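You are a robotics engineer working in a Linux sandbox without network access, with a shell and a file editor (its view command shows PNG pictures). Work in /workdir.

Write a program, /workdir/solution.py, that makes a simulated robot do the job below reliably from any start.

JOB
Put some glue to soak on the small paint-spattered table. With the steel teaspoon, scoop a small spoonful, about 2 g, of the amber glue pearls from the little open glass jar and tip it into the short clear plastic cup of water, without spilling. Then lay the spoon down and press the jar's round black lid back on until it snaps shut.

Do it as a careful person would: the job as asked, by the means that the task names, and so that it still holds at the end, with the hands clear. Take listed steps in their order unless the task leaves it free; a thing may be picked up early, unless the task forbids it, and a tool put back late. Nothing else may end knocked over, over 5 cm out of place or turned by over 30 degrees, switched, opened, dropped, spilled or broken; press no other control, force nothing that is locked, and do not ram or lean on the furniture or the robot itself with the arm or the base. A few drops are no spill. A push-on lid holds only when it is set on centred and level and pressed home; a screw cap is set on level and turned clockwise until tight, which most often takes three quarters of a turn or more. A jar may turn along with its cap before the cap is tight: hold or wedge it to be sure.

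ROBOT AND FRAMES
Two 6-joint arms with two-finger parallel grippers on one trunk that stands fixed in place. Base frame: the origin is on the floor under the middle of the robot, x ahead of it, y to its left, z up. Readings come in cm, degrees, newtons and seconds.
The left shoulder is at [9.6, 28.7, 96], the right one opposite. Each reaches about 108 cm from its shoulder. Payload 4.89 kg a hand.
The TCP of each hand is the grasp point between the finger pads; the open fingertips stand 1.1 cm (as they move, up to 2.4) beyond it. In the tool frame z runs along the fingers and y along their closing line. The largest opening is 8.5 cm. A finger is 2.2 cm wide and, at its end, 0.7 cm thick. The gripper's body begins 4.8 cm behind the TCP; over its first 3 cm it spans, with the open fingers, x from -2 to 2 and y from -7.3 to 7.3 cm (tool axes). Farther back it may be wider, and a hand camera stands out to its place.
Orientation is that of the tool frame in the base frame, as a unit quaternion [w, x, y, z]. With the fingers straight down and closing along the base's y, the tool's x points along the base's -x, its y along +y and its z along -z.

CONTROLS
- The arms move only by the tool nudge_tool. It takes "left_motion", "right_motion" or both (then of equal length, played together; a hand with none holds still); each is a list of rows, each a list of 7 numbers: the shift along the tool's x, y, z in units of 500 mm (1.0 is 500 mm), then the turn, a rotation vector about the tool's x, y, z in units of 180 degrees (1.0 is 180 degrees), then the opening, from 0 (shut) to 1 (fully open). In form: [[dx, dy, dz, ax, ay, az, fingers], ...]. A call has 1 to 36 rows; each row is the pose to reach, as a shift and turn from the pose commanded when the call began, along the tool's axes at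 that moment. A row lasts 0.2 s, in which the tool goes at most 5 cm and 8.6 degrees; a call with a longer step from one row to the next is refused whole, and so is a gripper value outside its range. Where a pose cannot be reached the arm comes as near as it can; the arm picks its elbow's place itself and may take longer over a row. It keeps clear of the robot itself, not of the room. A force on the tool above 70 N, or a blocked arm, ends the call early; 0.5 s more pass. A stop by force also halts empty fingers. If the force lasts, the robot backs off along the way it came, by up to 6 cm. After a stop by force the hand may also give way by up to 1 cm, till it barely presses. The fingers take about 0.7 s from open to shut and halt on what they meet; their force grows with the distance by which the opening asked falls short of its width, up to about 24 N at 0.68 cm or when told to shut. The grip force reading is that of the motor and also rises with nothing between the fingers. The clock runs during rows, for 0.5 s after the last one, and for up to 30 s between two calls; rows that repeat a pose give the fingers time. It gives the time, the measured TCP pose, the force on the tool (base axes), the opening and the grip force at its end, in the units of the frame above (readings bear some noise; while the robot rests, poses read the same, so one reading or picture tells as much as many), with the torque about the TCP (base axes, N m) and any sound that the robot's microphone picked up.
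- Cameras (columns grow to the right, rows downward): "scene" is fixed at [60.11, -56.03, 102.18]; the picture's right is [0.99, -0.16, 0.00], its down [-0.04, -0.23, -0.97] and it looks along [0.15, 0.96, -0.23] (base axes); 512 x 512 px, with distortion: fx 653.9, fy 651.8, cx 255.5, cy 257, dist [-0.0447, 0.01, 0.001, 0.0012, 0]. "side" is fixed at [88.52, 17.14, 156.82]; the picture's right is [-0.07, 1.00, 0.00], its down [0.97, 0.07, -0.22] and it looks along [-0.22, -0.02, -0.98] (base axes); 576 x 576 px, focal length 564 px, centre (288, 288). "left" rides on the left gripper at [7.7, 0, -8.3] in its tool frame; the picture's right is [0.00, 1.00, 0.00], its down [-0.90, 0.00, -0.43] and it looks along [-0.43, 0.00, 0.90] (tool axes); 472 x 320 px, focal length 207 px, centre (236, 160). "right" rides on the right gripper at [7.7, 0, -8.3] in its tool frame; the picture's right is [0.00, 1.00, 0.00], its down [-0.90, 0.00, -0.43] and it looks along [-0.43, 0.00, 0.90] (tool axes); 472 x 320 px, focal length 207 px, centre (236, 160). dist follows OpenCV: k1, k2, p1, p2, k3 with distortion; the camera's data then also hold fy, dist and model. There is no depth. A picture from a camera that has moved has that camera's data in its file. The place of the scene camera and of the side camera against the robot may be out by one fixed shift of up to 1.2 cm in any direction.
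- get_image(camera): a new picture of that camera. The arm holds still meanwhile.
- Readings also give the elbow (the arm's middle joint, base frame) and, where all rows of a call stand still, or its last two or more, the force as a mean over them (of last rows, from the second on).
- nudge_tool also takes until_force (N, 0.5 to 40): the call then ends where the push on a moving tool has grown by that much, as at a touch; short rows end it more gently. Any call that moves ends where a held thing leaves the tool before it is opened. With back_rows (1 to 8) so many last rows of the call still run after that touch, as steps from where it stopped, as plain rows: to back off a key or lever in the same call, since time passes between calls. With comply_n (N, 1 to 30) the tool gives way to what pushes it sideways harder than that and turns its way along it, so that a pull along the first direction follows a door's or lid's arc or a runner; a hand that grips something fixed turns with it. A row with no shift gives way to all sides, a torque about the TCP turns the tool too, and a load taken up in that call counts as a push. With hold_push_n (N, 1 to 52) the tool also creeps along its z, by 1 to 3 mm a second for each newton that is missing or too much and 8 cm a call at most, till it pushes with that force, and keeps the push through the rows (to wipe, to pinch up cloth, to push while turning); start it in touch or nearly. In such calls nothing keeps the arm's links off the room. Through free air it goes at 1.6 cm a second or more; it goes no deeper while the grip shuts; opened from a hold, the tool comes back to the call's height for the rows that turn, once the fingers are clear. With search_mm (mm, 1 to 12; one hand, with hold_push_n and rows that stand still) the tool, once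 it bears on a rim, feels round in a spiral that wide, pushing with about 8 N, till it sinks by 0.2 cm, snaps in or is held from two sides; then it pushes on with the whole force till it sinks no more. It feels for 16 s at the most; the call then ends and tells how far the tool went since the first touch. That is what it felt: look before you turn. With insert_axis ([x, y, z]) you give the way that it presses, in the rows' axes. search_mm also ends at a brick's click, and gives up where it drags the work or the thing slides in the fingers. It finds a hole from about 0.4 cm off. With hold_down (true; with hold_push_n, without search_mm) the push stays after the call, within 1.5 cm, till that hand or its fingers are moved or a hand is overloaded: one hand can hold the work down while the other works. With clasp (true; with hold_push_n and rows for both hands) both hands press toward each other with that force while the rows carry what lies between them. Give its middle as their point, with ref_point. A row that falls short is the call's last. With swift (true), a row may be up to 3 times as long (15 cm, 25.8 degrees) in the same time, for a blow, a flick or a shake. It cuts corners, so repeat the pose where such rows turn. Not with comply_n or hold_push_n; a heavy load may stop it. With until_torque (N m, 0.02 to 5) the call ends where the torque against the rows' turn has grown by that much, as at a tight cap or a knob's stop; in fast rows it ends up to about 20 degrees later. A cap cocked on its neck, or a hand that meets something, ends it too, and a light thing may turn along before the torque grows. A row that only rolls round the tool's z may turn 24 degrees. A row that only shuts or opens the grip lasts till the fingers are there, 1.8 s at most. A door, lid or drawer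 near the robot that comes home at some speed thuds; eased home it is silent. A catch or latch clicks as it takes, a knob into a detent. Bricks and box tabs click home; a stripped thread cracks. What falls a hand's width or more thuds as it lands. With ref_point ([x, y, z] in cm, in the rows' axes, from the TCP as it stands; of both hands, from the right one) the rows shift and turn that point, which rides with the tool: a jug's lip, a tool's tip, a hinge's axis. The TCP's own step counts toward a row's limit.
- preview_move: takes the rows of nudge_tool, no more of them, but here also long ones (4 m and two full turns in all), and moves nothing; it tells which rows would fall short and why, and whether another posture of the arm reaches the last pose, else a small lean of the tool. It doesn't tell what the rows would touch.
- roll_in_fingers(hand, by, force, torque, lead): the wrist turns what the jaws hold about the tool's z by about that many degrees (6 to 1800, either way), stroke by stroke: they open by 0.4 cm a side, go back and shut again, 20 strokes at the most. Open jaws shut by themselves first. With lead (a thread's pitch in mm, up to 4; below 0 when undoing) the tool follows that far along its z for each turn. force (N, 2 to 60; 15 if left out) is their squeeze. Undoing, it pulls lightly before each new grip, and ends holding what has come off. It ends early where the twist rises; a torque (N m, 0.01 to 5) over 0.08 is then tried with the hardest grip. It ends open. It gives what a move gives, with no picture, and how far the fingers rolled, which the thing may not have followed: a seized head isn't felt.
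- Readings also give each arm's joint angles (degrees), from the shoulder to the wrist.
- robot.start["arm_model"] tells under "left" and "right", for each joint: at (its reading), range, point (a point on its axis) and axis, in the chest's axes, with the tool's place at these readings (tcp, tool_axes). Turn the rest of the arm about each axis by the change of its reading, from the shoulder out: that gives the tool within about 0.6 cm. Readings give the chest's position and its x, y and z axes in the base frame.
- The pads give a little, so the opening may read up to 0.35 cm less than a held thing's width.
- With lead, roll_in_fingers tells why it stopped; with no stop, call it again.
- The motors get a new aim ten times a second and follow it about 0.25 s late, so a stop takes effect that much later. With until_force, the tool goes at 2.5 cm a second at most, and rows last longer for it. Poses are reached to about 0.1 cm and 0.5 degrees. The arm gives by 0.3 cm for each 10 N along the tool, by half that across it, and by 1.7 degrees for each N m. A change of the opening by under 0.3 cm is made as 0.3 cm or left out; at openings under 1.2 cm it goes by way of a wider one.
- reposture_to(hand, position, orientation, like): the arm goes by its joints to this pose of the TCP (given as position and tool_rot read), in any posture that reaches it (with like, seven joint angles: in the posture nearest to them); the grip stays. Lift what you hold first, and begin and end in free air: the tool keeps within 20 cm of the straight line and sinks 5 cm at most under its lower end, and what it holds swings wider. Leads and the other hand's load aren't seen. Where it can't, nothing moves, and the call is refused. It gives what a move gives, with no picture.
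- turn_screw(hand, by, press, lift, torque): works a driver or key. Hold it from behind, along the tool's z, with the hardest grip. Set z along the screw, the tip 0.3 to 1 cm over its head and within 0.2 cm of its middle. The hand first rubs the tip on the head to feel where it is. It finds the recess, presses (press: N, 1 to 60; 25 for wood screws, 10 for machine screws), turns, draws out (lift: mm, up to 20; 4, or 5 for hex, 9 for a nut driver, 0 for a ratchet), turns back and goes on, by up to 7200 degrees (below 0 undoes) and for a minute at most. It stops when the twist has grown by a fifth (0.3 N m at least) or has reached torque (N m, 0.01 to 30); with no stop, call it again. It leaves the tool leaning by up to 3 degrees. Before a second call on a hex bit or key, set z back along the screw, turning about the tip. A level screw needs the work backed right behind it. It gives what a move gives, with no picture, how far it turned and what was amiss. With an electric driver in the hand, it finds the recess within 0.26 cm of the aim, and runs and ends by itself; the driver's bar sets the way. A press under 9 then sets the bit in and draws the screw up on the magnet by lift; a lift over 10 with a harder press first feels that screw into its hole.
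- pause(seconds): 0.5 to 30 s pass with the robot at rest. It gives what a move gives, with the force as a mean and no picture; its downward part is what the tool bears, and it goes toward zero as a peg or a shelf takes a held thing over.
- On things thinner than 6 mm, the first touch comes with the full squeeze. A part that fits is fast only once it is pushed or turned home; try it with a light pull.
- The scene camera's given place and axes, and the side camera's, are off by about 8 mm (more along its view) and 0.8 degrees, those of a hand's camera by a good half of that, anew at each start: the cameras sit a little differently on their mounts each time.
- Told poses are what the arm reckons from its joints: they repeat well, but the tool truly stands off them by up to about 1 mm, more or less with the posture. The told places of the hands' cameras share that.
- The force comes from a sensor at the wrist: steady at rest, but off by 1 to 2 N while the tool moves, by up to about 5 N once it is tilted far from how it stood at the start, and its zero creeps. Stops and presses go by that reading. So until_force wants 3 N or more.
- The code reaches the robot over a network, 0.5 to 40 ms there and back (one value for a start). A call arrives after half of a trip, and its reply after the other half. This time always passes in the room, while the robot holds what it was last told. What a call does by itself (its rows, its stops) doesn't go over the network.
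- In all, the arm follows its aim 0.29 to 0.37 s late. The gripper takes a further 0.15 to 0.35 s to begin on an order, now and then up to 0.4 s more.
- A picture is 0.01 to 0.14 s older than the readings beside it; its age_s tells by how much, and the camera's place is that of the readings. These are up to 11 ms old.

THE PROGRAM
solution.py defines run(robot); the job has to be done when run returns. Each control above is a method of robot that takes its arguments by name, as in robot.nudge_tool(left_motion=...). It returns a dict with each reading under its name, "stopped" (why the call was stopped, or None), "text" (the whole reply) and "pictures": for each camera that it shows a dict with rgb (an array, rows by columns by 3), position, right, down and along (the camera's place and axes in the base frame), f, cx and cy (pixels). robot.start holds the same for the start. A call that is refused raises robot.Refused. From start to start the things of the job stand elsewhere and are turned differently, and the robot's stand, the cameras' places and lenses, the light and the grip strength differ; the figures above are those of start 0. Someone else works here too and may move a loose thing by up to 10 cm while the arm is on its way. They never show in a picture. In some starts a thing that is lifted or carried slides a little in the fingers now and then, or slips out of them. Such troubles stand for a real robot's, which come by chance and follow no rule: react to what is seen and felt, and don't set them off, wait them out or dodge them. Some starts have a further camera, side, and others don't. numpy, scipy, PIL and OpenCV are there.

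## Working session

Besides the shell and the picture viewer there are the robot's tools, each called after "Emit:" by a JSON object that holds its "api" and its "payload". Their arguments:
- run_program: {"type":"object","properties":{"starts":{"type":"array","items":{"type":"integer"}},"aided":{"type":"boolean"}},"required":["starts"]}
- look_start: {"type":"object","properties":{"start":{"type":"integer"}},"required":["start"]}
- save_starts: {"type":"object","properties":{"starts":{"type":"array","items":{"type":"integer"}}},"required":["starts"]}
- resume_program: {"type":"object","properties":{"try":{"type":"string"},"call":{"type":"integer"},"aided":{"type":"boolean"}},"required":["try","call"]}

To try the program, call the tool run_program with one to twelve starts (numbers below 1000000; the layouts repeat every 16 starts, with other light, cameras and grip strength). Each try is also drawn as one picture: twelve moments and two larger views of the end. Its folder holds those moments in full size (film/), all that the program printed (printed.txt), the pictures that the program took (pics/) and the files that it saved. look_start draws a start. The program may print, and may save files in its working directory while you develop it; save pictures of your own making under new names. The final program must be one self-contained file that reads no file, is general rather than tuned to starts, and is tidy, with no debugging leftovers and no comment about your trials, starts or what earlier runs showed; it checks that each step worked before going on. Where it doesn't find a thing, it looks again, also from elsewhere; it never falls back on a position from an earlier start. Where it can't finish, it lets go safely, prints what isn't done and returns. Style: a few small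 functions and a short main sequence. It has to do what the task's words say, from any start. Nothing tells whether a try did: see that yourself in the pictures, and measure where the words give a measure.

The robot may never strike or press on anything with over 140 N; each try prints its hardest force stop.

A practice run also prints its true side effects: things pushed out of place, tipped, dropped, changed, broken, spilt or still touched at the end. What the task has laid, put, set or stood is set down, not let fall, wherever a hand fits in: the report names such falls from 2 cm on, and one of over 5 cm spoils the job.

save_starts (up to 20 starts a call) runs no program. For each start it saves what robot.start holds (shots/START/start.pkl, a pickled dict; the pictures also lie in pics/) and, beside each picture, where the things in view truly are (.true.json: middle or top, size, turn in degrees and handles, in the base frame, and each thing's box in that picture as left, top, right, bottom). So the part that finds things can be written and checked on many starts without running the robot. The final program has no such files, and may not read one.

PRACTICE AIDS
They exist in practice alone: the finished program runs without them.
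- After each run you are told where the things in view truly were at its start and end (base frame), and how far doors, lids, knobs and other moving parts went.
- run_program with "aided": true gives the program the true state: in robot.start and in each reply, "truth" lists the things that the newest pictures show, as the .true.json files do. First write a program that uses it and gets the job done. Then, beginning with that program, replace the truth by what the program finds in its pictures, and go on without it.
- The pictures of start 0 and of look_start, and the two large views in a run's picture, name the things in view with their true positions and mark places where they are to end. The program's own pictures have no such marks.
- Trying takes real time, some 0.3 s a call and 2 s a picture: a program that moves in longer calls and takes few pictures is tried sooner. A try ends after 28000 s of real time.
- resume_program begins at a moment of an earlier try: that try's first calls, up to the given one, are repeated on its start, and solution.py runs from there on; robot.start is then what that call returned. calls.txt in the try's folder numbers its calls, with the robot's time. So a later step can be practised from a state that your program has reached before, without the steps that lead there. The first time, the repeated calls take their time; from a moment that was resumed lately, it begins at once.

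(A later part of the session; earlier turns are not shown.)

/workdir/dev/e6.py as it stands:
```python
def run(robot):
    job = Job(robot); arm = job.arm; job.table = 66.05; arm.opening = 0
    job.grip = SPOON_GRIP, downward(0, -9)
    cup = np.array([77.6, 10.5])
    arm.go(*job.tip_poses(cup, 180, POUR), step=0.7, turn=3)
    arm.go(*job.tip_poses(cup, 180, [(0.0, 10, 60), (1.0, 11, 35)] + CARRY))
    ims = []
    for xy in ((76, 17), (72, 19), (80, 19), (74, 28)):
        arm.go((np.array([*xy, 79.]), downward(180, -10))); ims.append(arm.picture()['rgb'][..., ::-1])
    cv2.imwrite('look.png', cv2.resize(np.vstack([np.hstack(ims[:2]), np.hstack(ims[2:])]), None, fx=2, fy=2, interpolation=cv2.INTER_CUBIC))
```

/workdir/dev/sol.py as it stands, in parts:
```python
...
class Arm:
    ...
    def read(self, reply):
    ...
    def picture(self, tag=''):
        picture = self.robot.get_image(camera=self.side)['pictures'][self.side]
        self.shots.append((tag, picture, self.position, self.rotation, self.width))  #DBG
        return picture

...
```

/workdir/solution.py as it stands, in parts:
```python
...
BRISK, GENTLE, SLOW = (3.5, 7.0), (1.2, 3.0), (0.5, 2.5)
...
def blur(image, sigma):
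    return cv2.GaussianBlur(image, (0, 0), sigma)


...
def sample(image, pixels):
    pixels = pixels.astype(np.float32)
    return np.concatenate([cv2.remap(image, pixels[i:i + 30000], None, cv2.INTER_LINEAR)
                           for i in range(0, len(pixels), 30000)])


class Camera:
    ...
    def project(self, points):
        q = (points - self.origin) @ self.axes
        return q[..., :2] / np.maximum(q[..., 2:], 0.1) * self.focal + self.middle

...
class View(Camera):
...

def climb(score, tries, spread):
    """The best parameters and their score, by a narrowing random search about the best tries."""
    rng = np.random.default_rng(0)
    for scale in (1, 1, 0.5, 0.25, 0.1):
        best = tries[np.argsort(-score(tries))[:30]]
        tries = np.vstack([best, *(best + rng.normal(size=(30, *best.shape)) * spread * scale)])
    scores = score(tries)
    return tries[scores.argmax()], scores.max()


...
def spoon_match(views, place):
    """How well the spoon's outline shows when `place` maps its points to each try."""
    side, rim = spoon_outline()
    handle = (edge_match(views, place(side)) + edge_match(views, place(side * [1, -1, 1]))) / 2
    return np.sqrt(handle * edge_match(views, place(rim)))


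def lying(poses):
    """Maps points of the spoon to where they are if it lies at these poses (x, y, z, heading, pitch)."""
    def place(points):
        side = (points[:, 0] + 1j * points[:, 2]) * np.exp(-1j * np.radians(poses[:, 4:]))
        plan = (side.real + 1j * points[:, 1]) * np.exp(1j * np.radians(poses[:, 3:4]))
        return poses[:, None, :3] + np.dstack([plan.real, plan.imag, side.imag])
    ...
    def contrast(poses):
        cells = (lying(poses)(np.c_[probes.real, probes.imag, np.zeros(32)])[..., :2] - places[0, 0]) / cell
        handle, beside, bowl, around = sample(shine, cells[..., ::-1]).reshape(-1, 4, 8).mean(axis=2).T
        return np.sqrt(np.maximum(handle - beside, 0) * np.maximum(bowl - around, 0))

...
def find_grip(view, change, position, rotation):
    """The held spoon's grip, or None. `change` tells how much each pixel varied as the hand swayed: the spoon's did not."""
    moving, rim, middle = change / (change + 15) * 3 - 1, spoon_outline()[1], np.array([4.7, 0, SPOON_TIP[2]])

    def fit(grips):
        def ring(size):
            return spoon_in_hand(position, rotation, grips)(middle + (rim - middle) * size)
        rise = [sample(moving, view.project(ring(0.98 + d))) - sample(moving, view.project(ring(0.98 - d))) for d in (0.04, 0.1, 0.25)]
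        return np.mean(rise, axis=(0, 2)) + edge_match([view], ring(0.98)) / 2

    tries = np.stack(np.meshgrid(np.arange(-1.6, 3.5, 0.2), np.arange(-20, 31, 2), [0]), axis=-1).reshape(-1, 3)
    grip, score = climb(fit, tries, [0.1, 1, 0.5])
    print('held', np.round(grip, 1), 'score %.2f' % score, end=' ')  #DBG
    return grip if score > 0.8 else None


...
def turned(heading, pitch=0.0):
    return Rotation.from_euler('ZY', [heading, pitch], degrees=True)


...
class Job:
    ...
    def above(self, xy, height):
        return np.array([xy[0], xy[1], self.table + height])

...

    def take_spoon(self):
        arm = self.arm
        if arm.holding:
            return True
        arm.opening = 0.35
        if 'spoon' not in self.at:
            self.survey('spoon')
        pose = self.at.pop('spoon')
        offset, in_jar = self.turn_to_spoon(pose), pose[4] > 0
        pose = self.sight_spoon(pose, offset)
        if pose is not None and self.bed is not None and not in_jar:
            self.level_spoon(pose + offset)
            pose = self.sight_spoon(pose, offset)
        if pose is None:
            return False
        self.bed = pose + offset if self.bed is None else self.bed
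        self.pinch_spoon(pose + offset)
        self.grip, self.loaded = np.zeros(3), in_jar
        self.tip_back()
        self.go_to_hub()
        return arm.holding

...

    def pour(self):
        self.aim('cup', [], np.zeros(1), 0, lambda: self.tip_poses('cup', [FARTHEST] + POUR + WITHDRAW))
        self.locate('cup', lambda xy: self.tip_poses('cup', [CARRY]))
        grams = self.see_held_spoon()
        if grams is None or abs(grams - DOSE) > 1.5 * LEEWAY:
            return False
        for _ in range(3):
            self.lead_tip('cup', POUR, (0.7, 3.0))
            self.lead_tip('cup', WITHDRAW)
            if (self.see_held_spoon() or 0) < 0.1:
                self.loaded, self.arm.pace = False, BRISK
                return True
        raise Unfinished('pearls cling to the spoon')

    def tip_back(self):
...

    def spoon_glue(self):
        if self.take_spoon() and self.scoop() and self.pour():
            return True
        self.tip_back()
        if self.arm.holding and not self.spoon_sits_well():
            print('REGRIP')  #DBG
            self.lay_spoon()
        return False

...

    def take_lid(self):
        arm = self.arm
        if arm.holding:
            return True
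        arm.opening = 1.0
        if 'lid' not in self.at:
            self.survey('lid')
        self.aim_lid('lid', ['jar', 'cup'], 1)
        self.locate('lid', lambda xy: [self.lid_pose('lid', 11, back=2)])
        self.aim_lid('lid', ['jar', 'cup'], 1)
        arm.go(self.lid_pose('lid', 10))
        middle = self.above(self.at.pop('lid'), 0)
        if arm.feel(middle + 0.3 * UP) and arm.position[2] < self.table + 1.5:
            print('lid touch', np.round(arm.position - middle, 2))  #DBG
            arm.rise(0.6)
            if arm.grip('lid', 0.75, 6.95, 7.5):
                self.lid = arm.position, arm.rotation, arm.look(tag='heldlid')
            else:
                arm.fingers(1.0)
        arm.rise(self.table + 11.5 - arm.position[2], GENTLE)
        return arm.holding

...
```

```bash
cd /workdir && cp dev/sol.py dev/sol_042.py && cat > dev/strip.py <<'E'
import re
out = []
for l in open('dev/sol.py').read().split('\n'):
    if '#DBG' in l: continue
    l = re.sub(r", tag=(''|'\w+'|name)", '', l)
    l = re.sub(r"tag='\w+'", '', l)
    l = re.sub(r"\.picture\((tag|'\w+'|'held' if sway == 0 else 'sway')\)", '.picture()', l)
    out.append(l)
t = '\n'.join(out)
t = t.replace("""        picture = self.robot.get_image(camera=self.side)['pictures'][self.side]
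        return picture
""", """        return self.robot.get_image(camera=self.side)['pictures'][self.side]
""")
open('dev/final.py', 'w').write(t)
E
python3 dev/strip.py && wc dev/final.py && awk 'length>120{print FILENAME": "FNR": "length}' dev/final.py | wc -l; awk 'length>120{print FNR": "$0}' dev/final.py; grep -n "tag\|DBG\|print" dev/final.py; python3 -m pyflakes dev/final.py 2>&1 | head
```

```text
  776  4501 37257 dev/final.py
17
20: LOOKOUTS = [(72, 27, 92, 180, 0), (80, 34, 89, 250, 0), (88, 38, 90, 270, 0), (82, 40, 90, 180, 15), (84, 28, 89, 180, 0),
107:         spots = [marks[i][0][a.queryIdx].pt + marks[j][0][a.trainIdx].pt for a, b in matches if a.distance < 0.75 * b.distance]
214:     side = np.c_[u, np.interp(u, [-4, -1, 2.5], [0.38, 0.26, 0.2]), np.interp(u, [-7, -4, -1, 1, 2.5], [0.2, 0.37, 1.07, 1.4, 1.4])]
235:     """The pose of the spoon on the table, or None. Being a mirror, it looks different from each place; paint does not."""
241:     probes = np.r_[u, u + 1.3j * (-1) ** np.arange(8), 4.8 + 1.4 * t.real + 0.7j * t.imag, 4.8 + 3.2 * t.real + 2.4j * t.imag]
249:     tries = np.stack(np.meshgrid(centre[0] + steps, centre[1] + steps, z, np.arange(0, 360, 6), 0), axis=-1).reshape(-1, 5)
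251:     pose, score = climb(lambda poses: np.sqrt(contrast(poses) * spoon_match(views, lying(poses))), tries, [0.3, 0.3, 0, 2, 0])
257:     ahead, aside, heading, pitch = np.random.default_rng(0).uniform([-4.5, -1.5, 0, 10], [-2, 1.5, 360, 40], (40000, 4)).T
277:     """The held spoon's grip, or None. `change` tells how much each pixel varied as the hand swayed: the spoon's did not."""
283:         rise = [sample(moving, view.project(ring(0.98 + d))) - sample(moving, view.project(ring(0.98 - d))) for d in (0.04, 0.1, 0.25)]
296:     heap = blur(cv2.morphologyEx(pearls, cv2.MORPH_CLOSE, cv2.getStructuringElement(cv2.MORPH_ELLIPSE, (13, 13))), 2) > 0.3
338:         rows = [np.r_[back.apply(p - self.position) / 50, (back * r).as_rotvec() / np.pi, self.opening].tolist() for p, r in poses]
367:                 done = 1 + np.argmin([np.linalg.norm(p - self.position) + (r.inv() * self.rotation).magnitude() for p, r in part])
484:         """Choose the heading for work at a thing: the poses() in reach, the footprint a gap clear of the other things."""
487:             return abs(heading - 180) / 60 - min([gap] + [np.abs(points - complex(*self.at[other])).min() for other in others])
505:         """Two looking poses over a spoon and the pose to grip it in. The wrist leans away from the back of the table."""
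601:         return [(self.above(self.at[name], height) + turned(heading).apply([ahead, 0, 0]) + turned(heading, pitch).apply(from_tip),
483:    def aim(self, name, others, footprint, gap, poses):
484:        """Choose the heading for work at a thing: the poses() in reach, the footprint a gap clear of the other things."""
486:            points = complex(*self.at[name]) + footprint * np.exp(1j * np.radians(heading))
524:        for stage in (0, 1):
525:            found = refind_spoon(self.arm.look(self.spoon_poses(pose + offset)[stage]), pose)
773:        print('Not done: %s (%s).' % (', '.join(name for name, _, _ in steps), problem))
python3.13: No module named pyflakes
```

```bash
cd /workdir && python3 - <<'E'
t = open('dev/final.py').read()
def rep(a, b):
    global t
    assert t.count(a) == 1, (t.count(a), a)
    t = t.replace(a, b)

rep('''LOOKOUTS = [(72, 27, 92, 180, 0), (80, 34, 89, 250, 0), (88, 38, 90, 270, 0), (82, 40, 90, 180, 15), (84, 28, 89, 180, 0),
            (86, 28, 90, 95, 0), (78, 20, 88, 110, 0), (70, 22, 88, 180, 20), (76, 26, 86, 180, -15)]
''', '''LOOKOUTS = [(72, 27, 92, 180, 0), (80, 34, 89, 250, 0), (88, 38, 90, 270, 0), (82, 40, 90, 180, 15),
            (84, 28, 89, 180, 0), (86, 28, 90, 95, 0), (78, 20, 88, 110, 0), (70, 22, 88, 180, 20),
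            (76, 26, 86, 180, -15)]
''')
rep('''        spots = [marks[i][0][a.queryIdx].pt + marks[j][0][a.trainIdx].pt for a, b in matches if a.distance < 0.75 * b.distance]
''', '''        spots = [marks[i][0][a.queryIdx].pt + marks[j][0][a.trainIdx].pt
                 for a, b in matches if a.distance < 0.75 * b.distance]
''')
rep('''    side = np.c_[u, np.interp(u, [-4, -1, 2.5], [0.38, 0.26, 0.2]), np.interp(u, [-7, -4, -1, 1, 2.5], [0.2, 0.37, 1.07, 1.4, 1.4])]
''', '''    side = np.c_[u, np.interp(u, [-4, -1, 2.5], [0.38, 0.26, 0.2]),
                 np.interp(u, [-7, -4, -1, 1, 2.5], [0.2, 0.37, 1.07, 1.4, 1.4])]
''')
rep('''    """The pose of the spoon on the table, or None. Being a mirror, it looks different from each place; paint does not."""
''', '''    """The pose of the spoon on the table, or None. Unlike paint, polished steel looks different from each place."""
''')
rep('''    probes = np.r_[u, u + 1.3j * (-1) ** np.arange(8), 4.8 + 1.4 * t.real + 0.7j * t.imag, 4.8 + 3.2 * t.real + 2.4j * t.imag]
''', '''    probes = np.r_[u, u + 1.3j * (-1) ** np.arange(8),
                   4.8 + 1.4 * t.real + 0.7j * t.imag, 4.8 + 3.2 * t.real + 2.4j * t.imag]
''')
rep('''    tries = np.stack(np.meshgrid(centre[0] + steps, centre[1] + steps, z, np.arange(0, 360, 6), 0), axis=-1).reshape(-1, 5)
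''', '''    tries = combinations(centre[0] + steps, centre[1] + steps, z, np.arange(0, 360, 6), 0)
''')
rep('''    tries = np.stack(np.meshgrid(np.arange(-1.6, 3.5, 0.2), np.arange(-20, 31, 2), [0]), axis=-1).reshape(-1, 3)
    grip, score = climb(fit, tries, [0.1, 1, 0.5])
''', '''    grip, score = climb(fit, combinations(np.arange(-1.6, 3.5, 0.2), np.arange(-20, 31, 2), 0), [0.1, 1, 0.5])
''')
rep('''def climb(score, tries, spread):
''', '''def combinations(*ranges):
    return np.stack(np.meshgrid(*ranges), axis=-1).reshape(-1, len(ranges))


def climb(score, tries, spread):
''')
rep('''    pose, score = climb(lambda poses: np.sqrt(contrast(poses) * spoon_match(views, lying(poses))), tries, [0.3, 0.3, 0, 2, 0])
''', '''    pose, score = climb(lambda poses: np.sqrt(contrast(poses) * spoon_match(views, lying(poses))),
                        tries, [0.3, 0.3, 0, 2, 0])
''')
rep('''    ahead, aside, heading, pitch = np.random.default_rng(0).uniform([-4.5, -1.5, 0, 10], [-2, 1.5, 360, 40], (40000, 4)).T
''', '''    rng = np.random.default_rng(0)
    ahead, aside, heading, pitch = rng.uniform([-4.5, -1.5, 0, 10], [-2, 1.5, 360, 40], (40000, 4)).T
''')
rep('''    """The held spoon's grip, or None. `change` tells how much each pixel varied as the hand swayed: the spoon's did not."""
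''', '''    """The held spoon's grip, or None. `change` is how much each pixel varied as the hand swayed: least on the spoon."""
''')
rep('''        rise = [sample(moving, view.project(ring(0.98 + d))) - sample(moving, view.project(ring(0.98 - d))) for d in (0.04, 0.1, 0.25)]
''', '''        rise = [sample(moving, view.project(ring(0.98 + d))) - sample(moving, view.project(ring(0.98 - d)))
                for d in (0.04, 0.1, 0.25)]
''')
rep('''    heap = blur(cv2.morphologyEx(pearls, cv2.MORPH_CLOSE, cv2.getStructuringElement(cv2.MORPH_ELLIPSE, (13, 13))), 2) > 0.3
''', '''    disc = cv2.getStructuringElement(cv2.MORPH_ELLIPSE, (13, 13))
    heap = blur(cv2.morphologyEx(pearls, cv2.MORPH_CLOSE, disc), 2) > 0.3
''')
rep('''        rows = [np.r_[back.apply(p - self.position) / 50, (back * r).as_rotvec() / np.pi, self.opening].tolist() for p, r in poses]
''', '''        rows = [np.r_[back.apply(p - self.position) / 50, (back * r).as_rotvec() / np.pi, self.opening].tolist()
                for p, r in poses]
''')
rep('''                done = 1 + np.argmin([np.linalg.norm(p - self.position) + (r.inv() * self.rotation).magnitude() for p, r in part])
''', '''                gaps = [np.linalg.norm(p - self.position) + (r.inv() * self.rotation).magnitude() for p, r in part]
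                done = 1 + np.argmin(gaps)
''')
rep('''        """Choose the heading for work at a thing: the poses() in reach, the footprint a gap clear of the other things."""
''', '''        """Choose the heading for work at a thing: the poses() in reach, the footprint a gap clear of the others."""
''')
rep('''            return abs(heading - 180) / 60 - min([gap] + [np.abs(points - complex(*self.at[other])).min() for other in others])
''', '''            room = min([gap] + [np.abs(points - complex(*self.at[other])).min() for other in others])
            return abs(heading - 180) / 60 - room
''')
rep('''        """Two looking poses over a spoon and the pose to grip it in. The wrist leans away from the back of the table."""
''', '''        """Two looking poses over a spoon and the pose to grip it in. The wrist leans away from the table's back."""
''')
rep('''        return [(self.above(self.at[name], height) + turned(heading).apply([ahead, 0, 0]) + turned(heading, pitch).apply(from_tip),
                 turned(heading, pitch) * tool) for ahead, height, pitch in path]
''', '''        return [(self.above(self.at[name], height) + turned(heading).apply([ahead, 0, 0])
                 + turned(heading, pitch).apply(from_tip), turned(heading, pitch) * tool)
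                for ahead, height, pitch in path]
''')
rep('''                self.loaded, self.arm.pace = False, BRISK
                return True
''', '''                self.loaded, self.arm.pace = False, BRISK
                print('About %.1f g of pearls tipped into the cup.' % grams)
                return True
''')
rep('''    def pour(self):
''', '''    def pour(self):
        """Tip the spoon over the cup until it is seen empty, provided that it arrives there with the whole dose."""
''')
rep('''    def spoon_glue(self):
''', '''    def spoon_glue(self):
        """After a failed attempt the pearls go back into the jar, and a spoon that has slid is laid down to regrip."""
''')
rep('''    def take_spoon(self):
''', '''    def take_spoon(self):
        """Pick the spoon up, from the table or out of the jar, unless it is held already."""
''')
rep('''    def take_lid(self):
''', '''    def take_lid(self):
        """Feel for the table on both sides of the lid, then grip the lid by its rim."""
''')
t = t.replace('def combinations(*ranges)', 'def grid(*ranges)').replace('= combinations(', '= grid(').replace('fit, combinations(', 'fit, grid(')
open('solution.py', 'w').write(t)
E
awk 'length>120{print FNR": "$0}' solution.py; python3 -c "import solution"; grep -n "combinations\|grid(" solution.py; sed -n 1,50p solution.py; tail -32 solution.py
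```

```text
106:    for i, j in itertools.combinations(range(len(pictures)), 2):
129:    x, y = np.meshgrid(centre[0] + steps, centre[1] + steps, indexing='ij')
172:def grid(*ranges):
173:    return np.stack(np.meshgrid(*ranges), axis=-1).reshape(-1, len(ranges))
257:    tries = grid(centre[0] + steps, centre[1] + steps, z, np.arange(0, 360, 6), 0)
297:    grip, score = climb(fit, grid(np.arange(-1.6, 3.5, 0.2), np.arange(-20, 31, 2), 0), [0.1, 1, 0.5])
303:    along, across = np.meshgrid(np.arange(0.2, 3.4, 0.05), np.linspace(-0.8, 0.8, 33))
"""Spoon about 2 g of glue pearls into the cup of water, lay the spoon down and snap the lid onto the jar.

The left arm does the work and finds everything with its own camera. Lengths are in cm, angles in degrees.
"""
import contextlib
import itertools

import cv2
import numpy as np
from scipy.optimize import least_squares
from scipy.spatial.transform import Rotation

UP = np.array([0.0, 0.0, 1.0])
SHOULDER = np.array([9.6, 28.7])
PARK = np.array([48.0, -15.0, 108.0])   # the idle right hand waits here
TABLE_GUESS = 66.0                      # only seeds the measurement of the table's height
WORKSPACE = np.array([82.0, 28.0]), 24  # middle and half width of the area searched

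# Hand poses to look round from: x, y, z, heading, pitch.
LOOKOUTS = [(72, 27, 92, 180, 0), (80, 34, 89, 250, 0), (88, 38, 90, 270, 0), (82, 40, 90, 180, 15),
            (84, 28, 89, 180, 0), (86, 28, 90, 95, 0), (78, 20, 88, 110, 0), (70, 22, 88, 180, 20),
            (76, 26, 86, 180, -15)]
SECOND_LOOKOUTS = [(68, 36, 90, 180, 0), (74, 42, 90, 260, 0), (86, 42, 91, 230, 10), (88, 30, 90, 180, 10),
                   (86, 16, 90, 130, 10), (74, 12, 90, 100, 0), (66, 16, 90, 180, 0)]

FULL_WIDTH = 8.5                        # of the open fingers
# The hand's largest step and turn per row.
BRISK, GENTLE, SLOW = (3.5, 7.0), (1.2, 3.0), (0.5, 2.5)

# The spoon's frame: x toward the bowl, z up, origin on the surface that it lies on, under its middle.
SPOON_TIP = np.array([7.0, 0.0, 1.07])
SPOON_GRIP = np.array([-2.2, 0.0, 2.5])
# Stations of the spoon's tip: distance beyond the vessel's middle, height over the table, pitch.
CARRY, CHECK, ENTER = (2.5, 10.5, 12), (1.5, 7.5, 15), (1.5, 5.5, 25)
FARTHEST = (0.5, 11, -10)               # needs more reach than any station does, however the spoon has slid
DIP = [(0.0, 4.5, 50), (-0.3, 3.8, 60), (-0.3, 1.3, 60)]
SWEEP = [(1.0, 1.1, 50), (2.3, 1.3, 38), (2.3, 2.8, 28), (1.9, 4.0, 26)]
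TIP_BACK = [CARRY, CHECK, ENTER, (0.0, 4.5, 50), (0.0, 4.5, 75), (0.0, 8.0, 50), CARRY]
POUR = [(0.0, 9.3, 20), (-0.3, 8.3, 35), (-0.3, 7.5, 50), (-0.3, 7.3, 65), (-0.3, 7.3, 80)]
WITHDRAW = [(0.0, 10, 60), (1.0, 11, 35), CARRY]
DOSE, LEEWAY = 2.0, 0.3                 # grams
HEAP = 0.68                             # grams in a heap at the spoon's tip, per square of its length

LID_SEATED = 4.66                       # the lid's lower edge is below this height once it has sunk over the jar's lip


class Unfinished(Exception):
    """A step of the job cannot be completed."""


        arm = self.arm
        arm.fingers(0)
        arm.go(self.lid_pose('jar', 9))
        snapped = arm.feel(self.lid_pose('jar', 6.5)[0]) and any(arm.press(force) for force in (20, 35, 50))
        arm.rise(6, GENTLE)
        return snapped

    def let_go(self):
        """Put down what the hand still holds."""
        if self.arm.holding == 'spoon':
            self.lay_spoon()
        if self.arm.holding == 'lid':
            self.put_lid_back()


def run(robot):
    job = Job(robot)
    steps = [('find the things', job.find_things, 1), ('put the glue to soak', job.spoon_glue, 15),
             ('lay the spoon down', job.lay_spoon, 3), ('set the lid on the jar', job.set_lid, 8),
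             ('press the lid shut', job.press_lid, 3)]
    try:
        Arm(robot, 'right').go((PARK, downward(180)))
        while steps:
            _, step, attempts = steps[0]
            if not any(step() for _ in range(attempts)):
                raise Unfinished('no attempt worked')
            steps.pop(0)
    except (Unfinished, robot.Refused) as problem:
        print('Not done: %s (%s).' % (', '.join(name for name, _, _ in steps), problem))
    for step in (job.tip_back, job.let_go, job.go_to_hub):
        with contextlib.suppress(Unfinished, robot.Refused):
            step()
```

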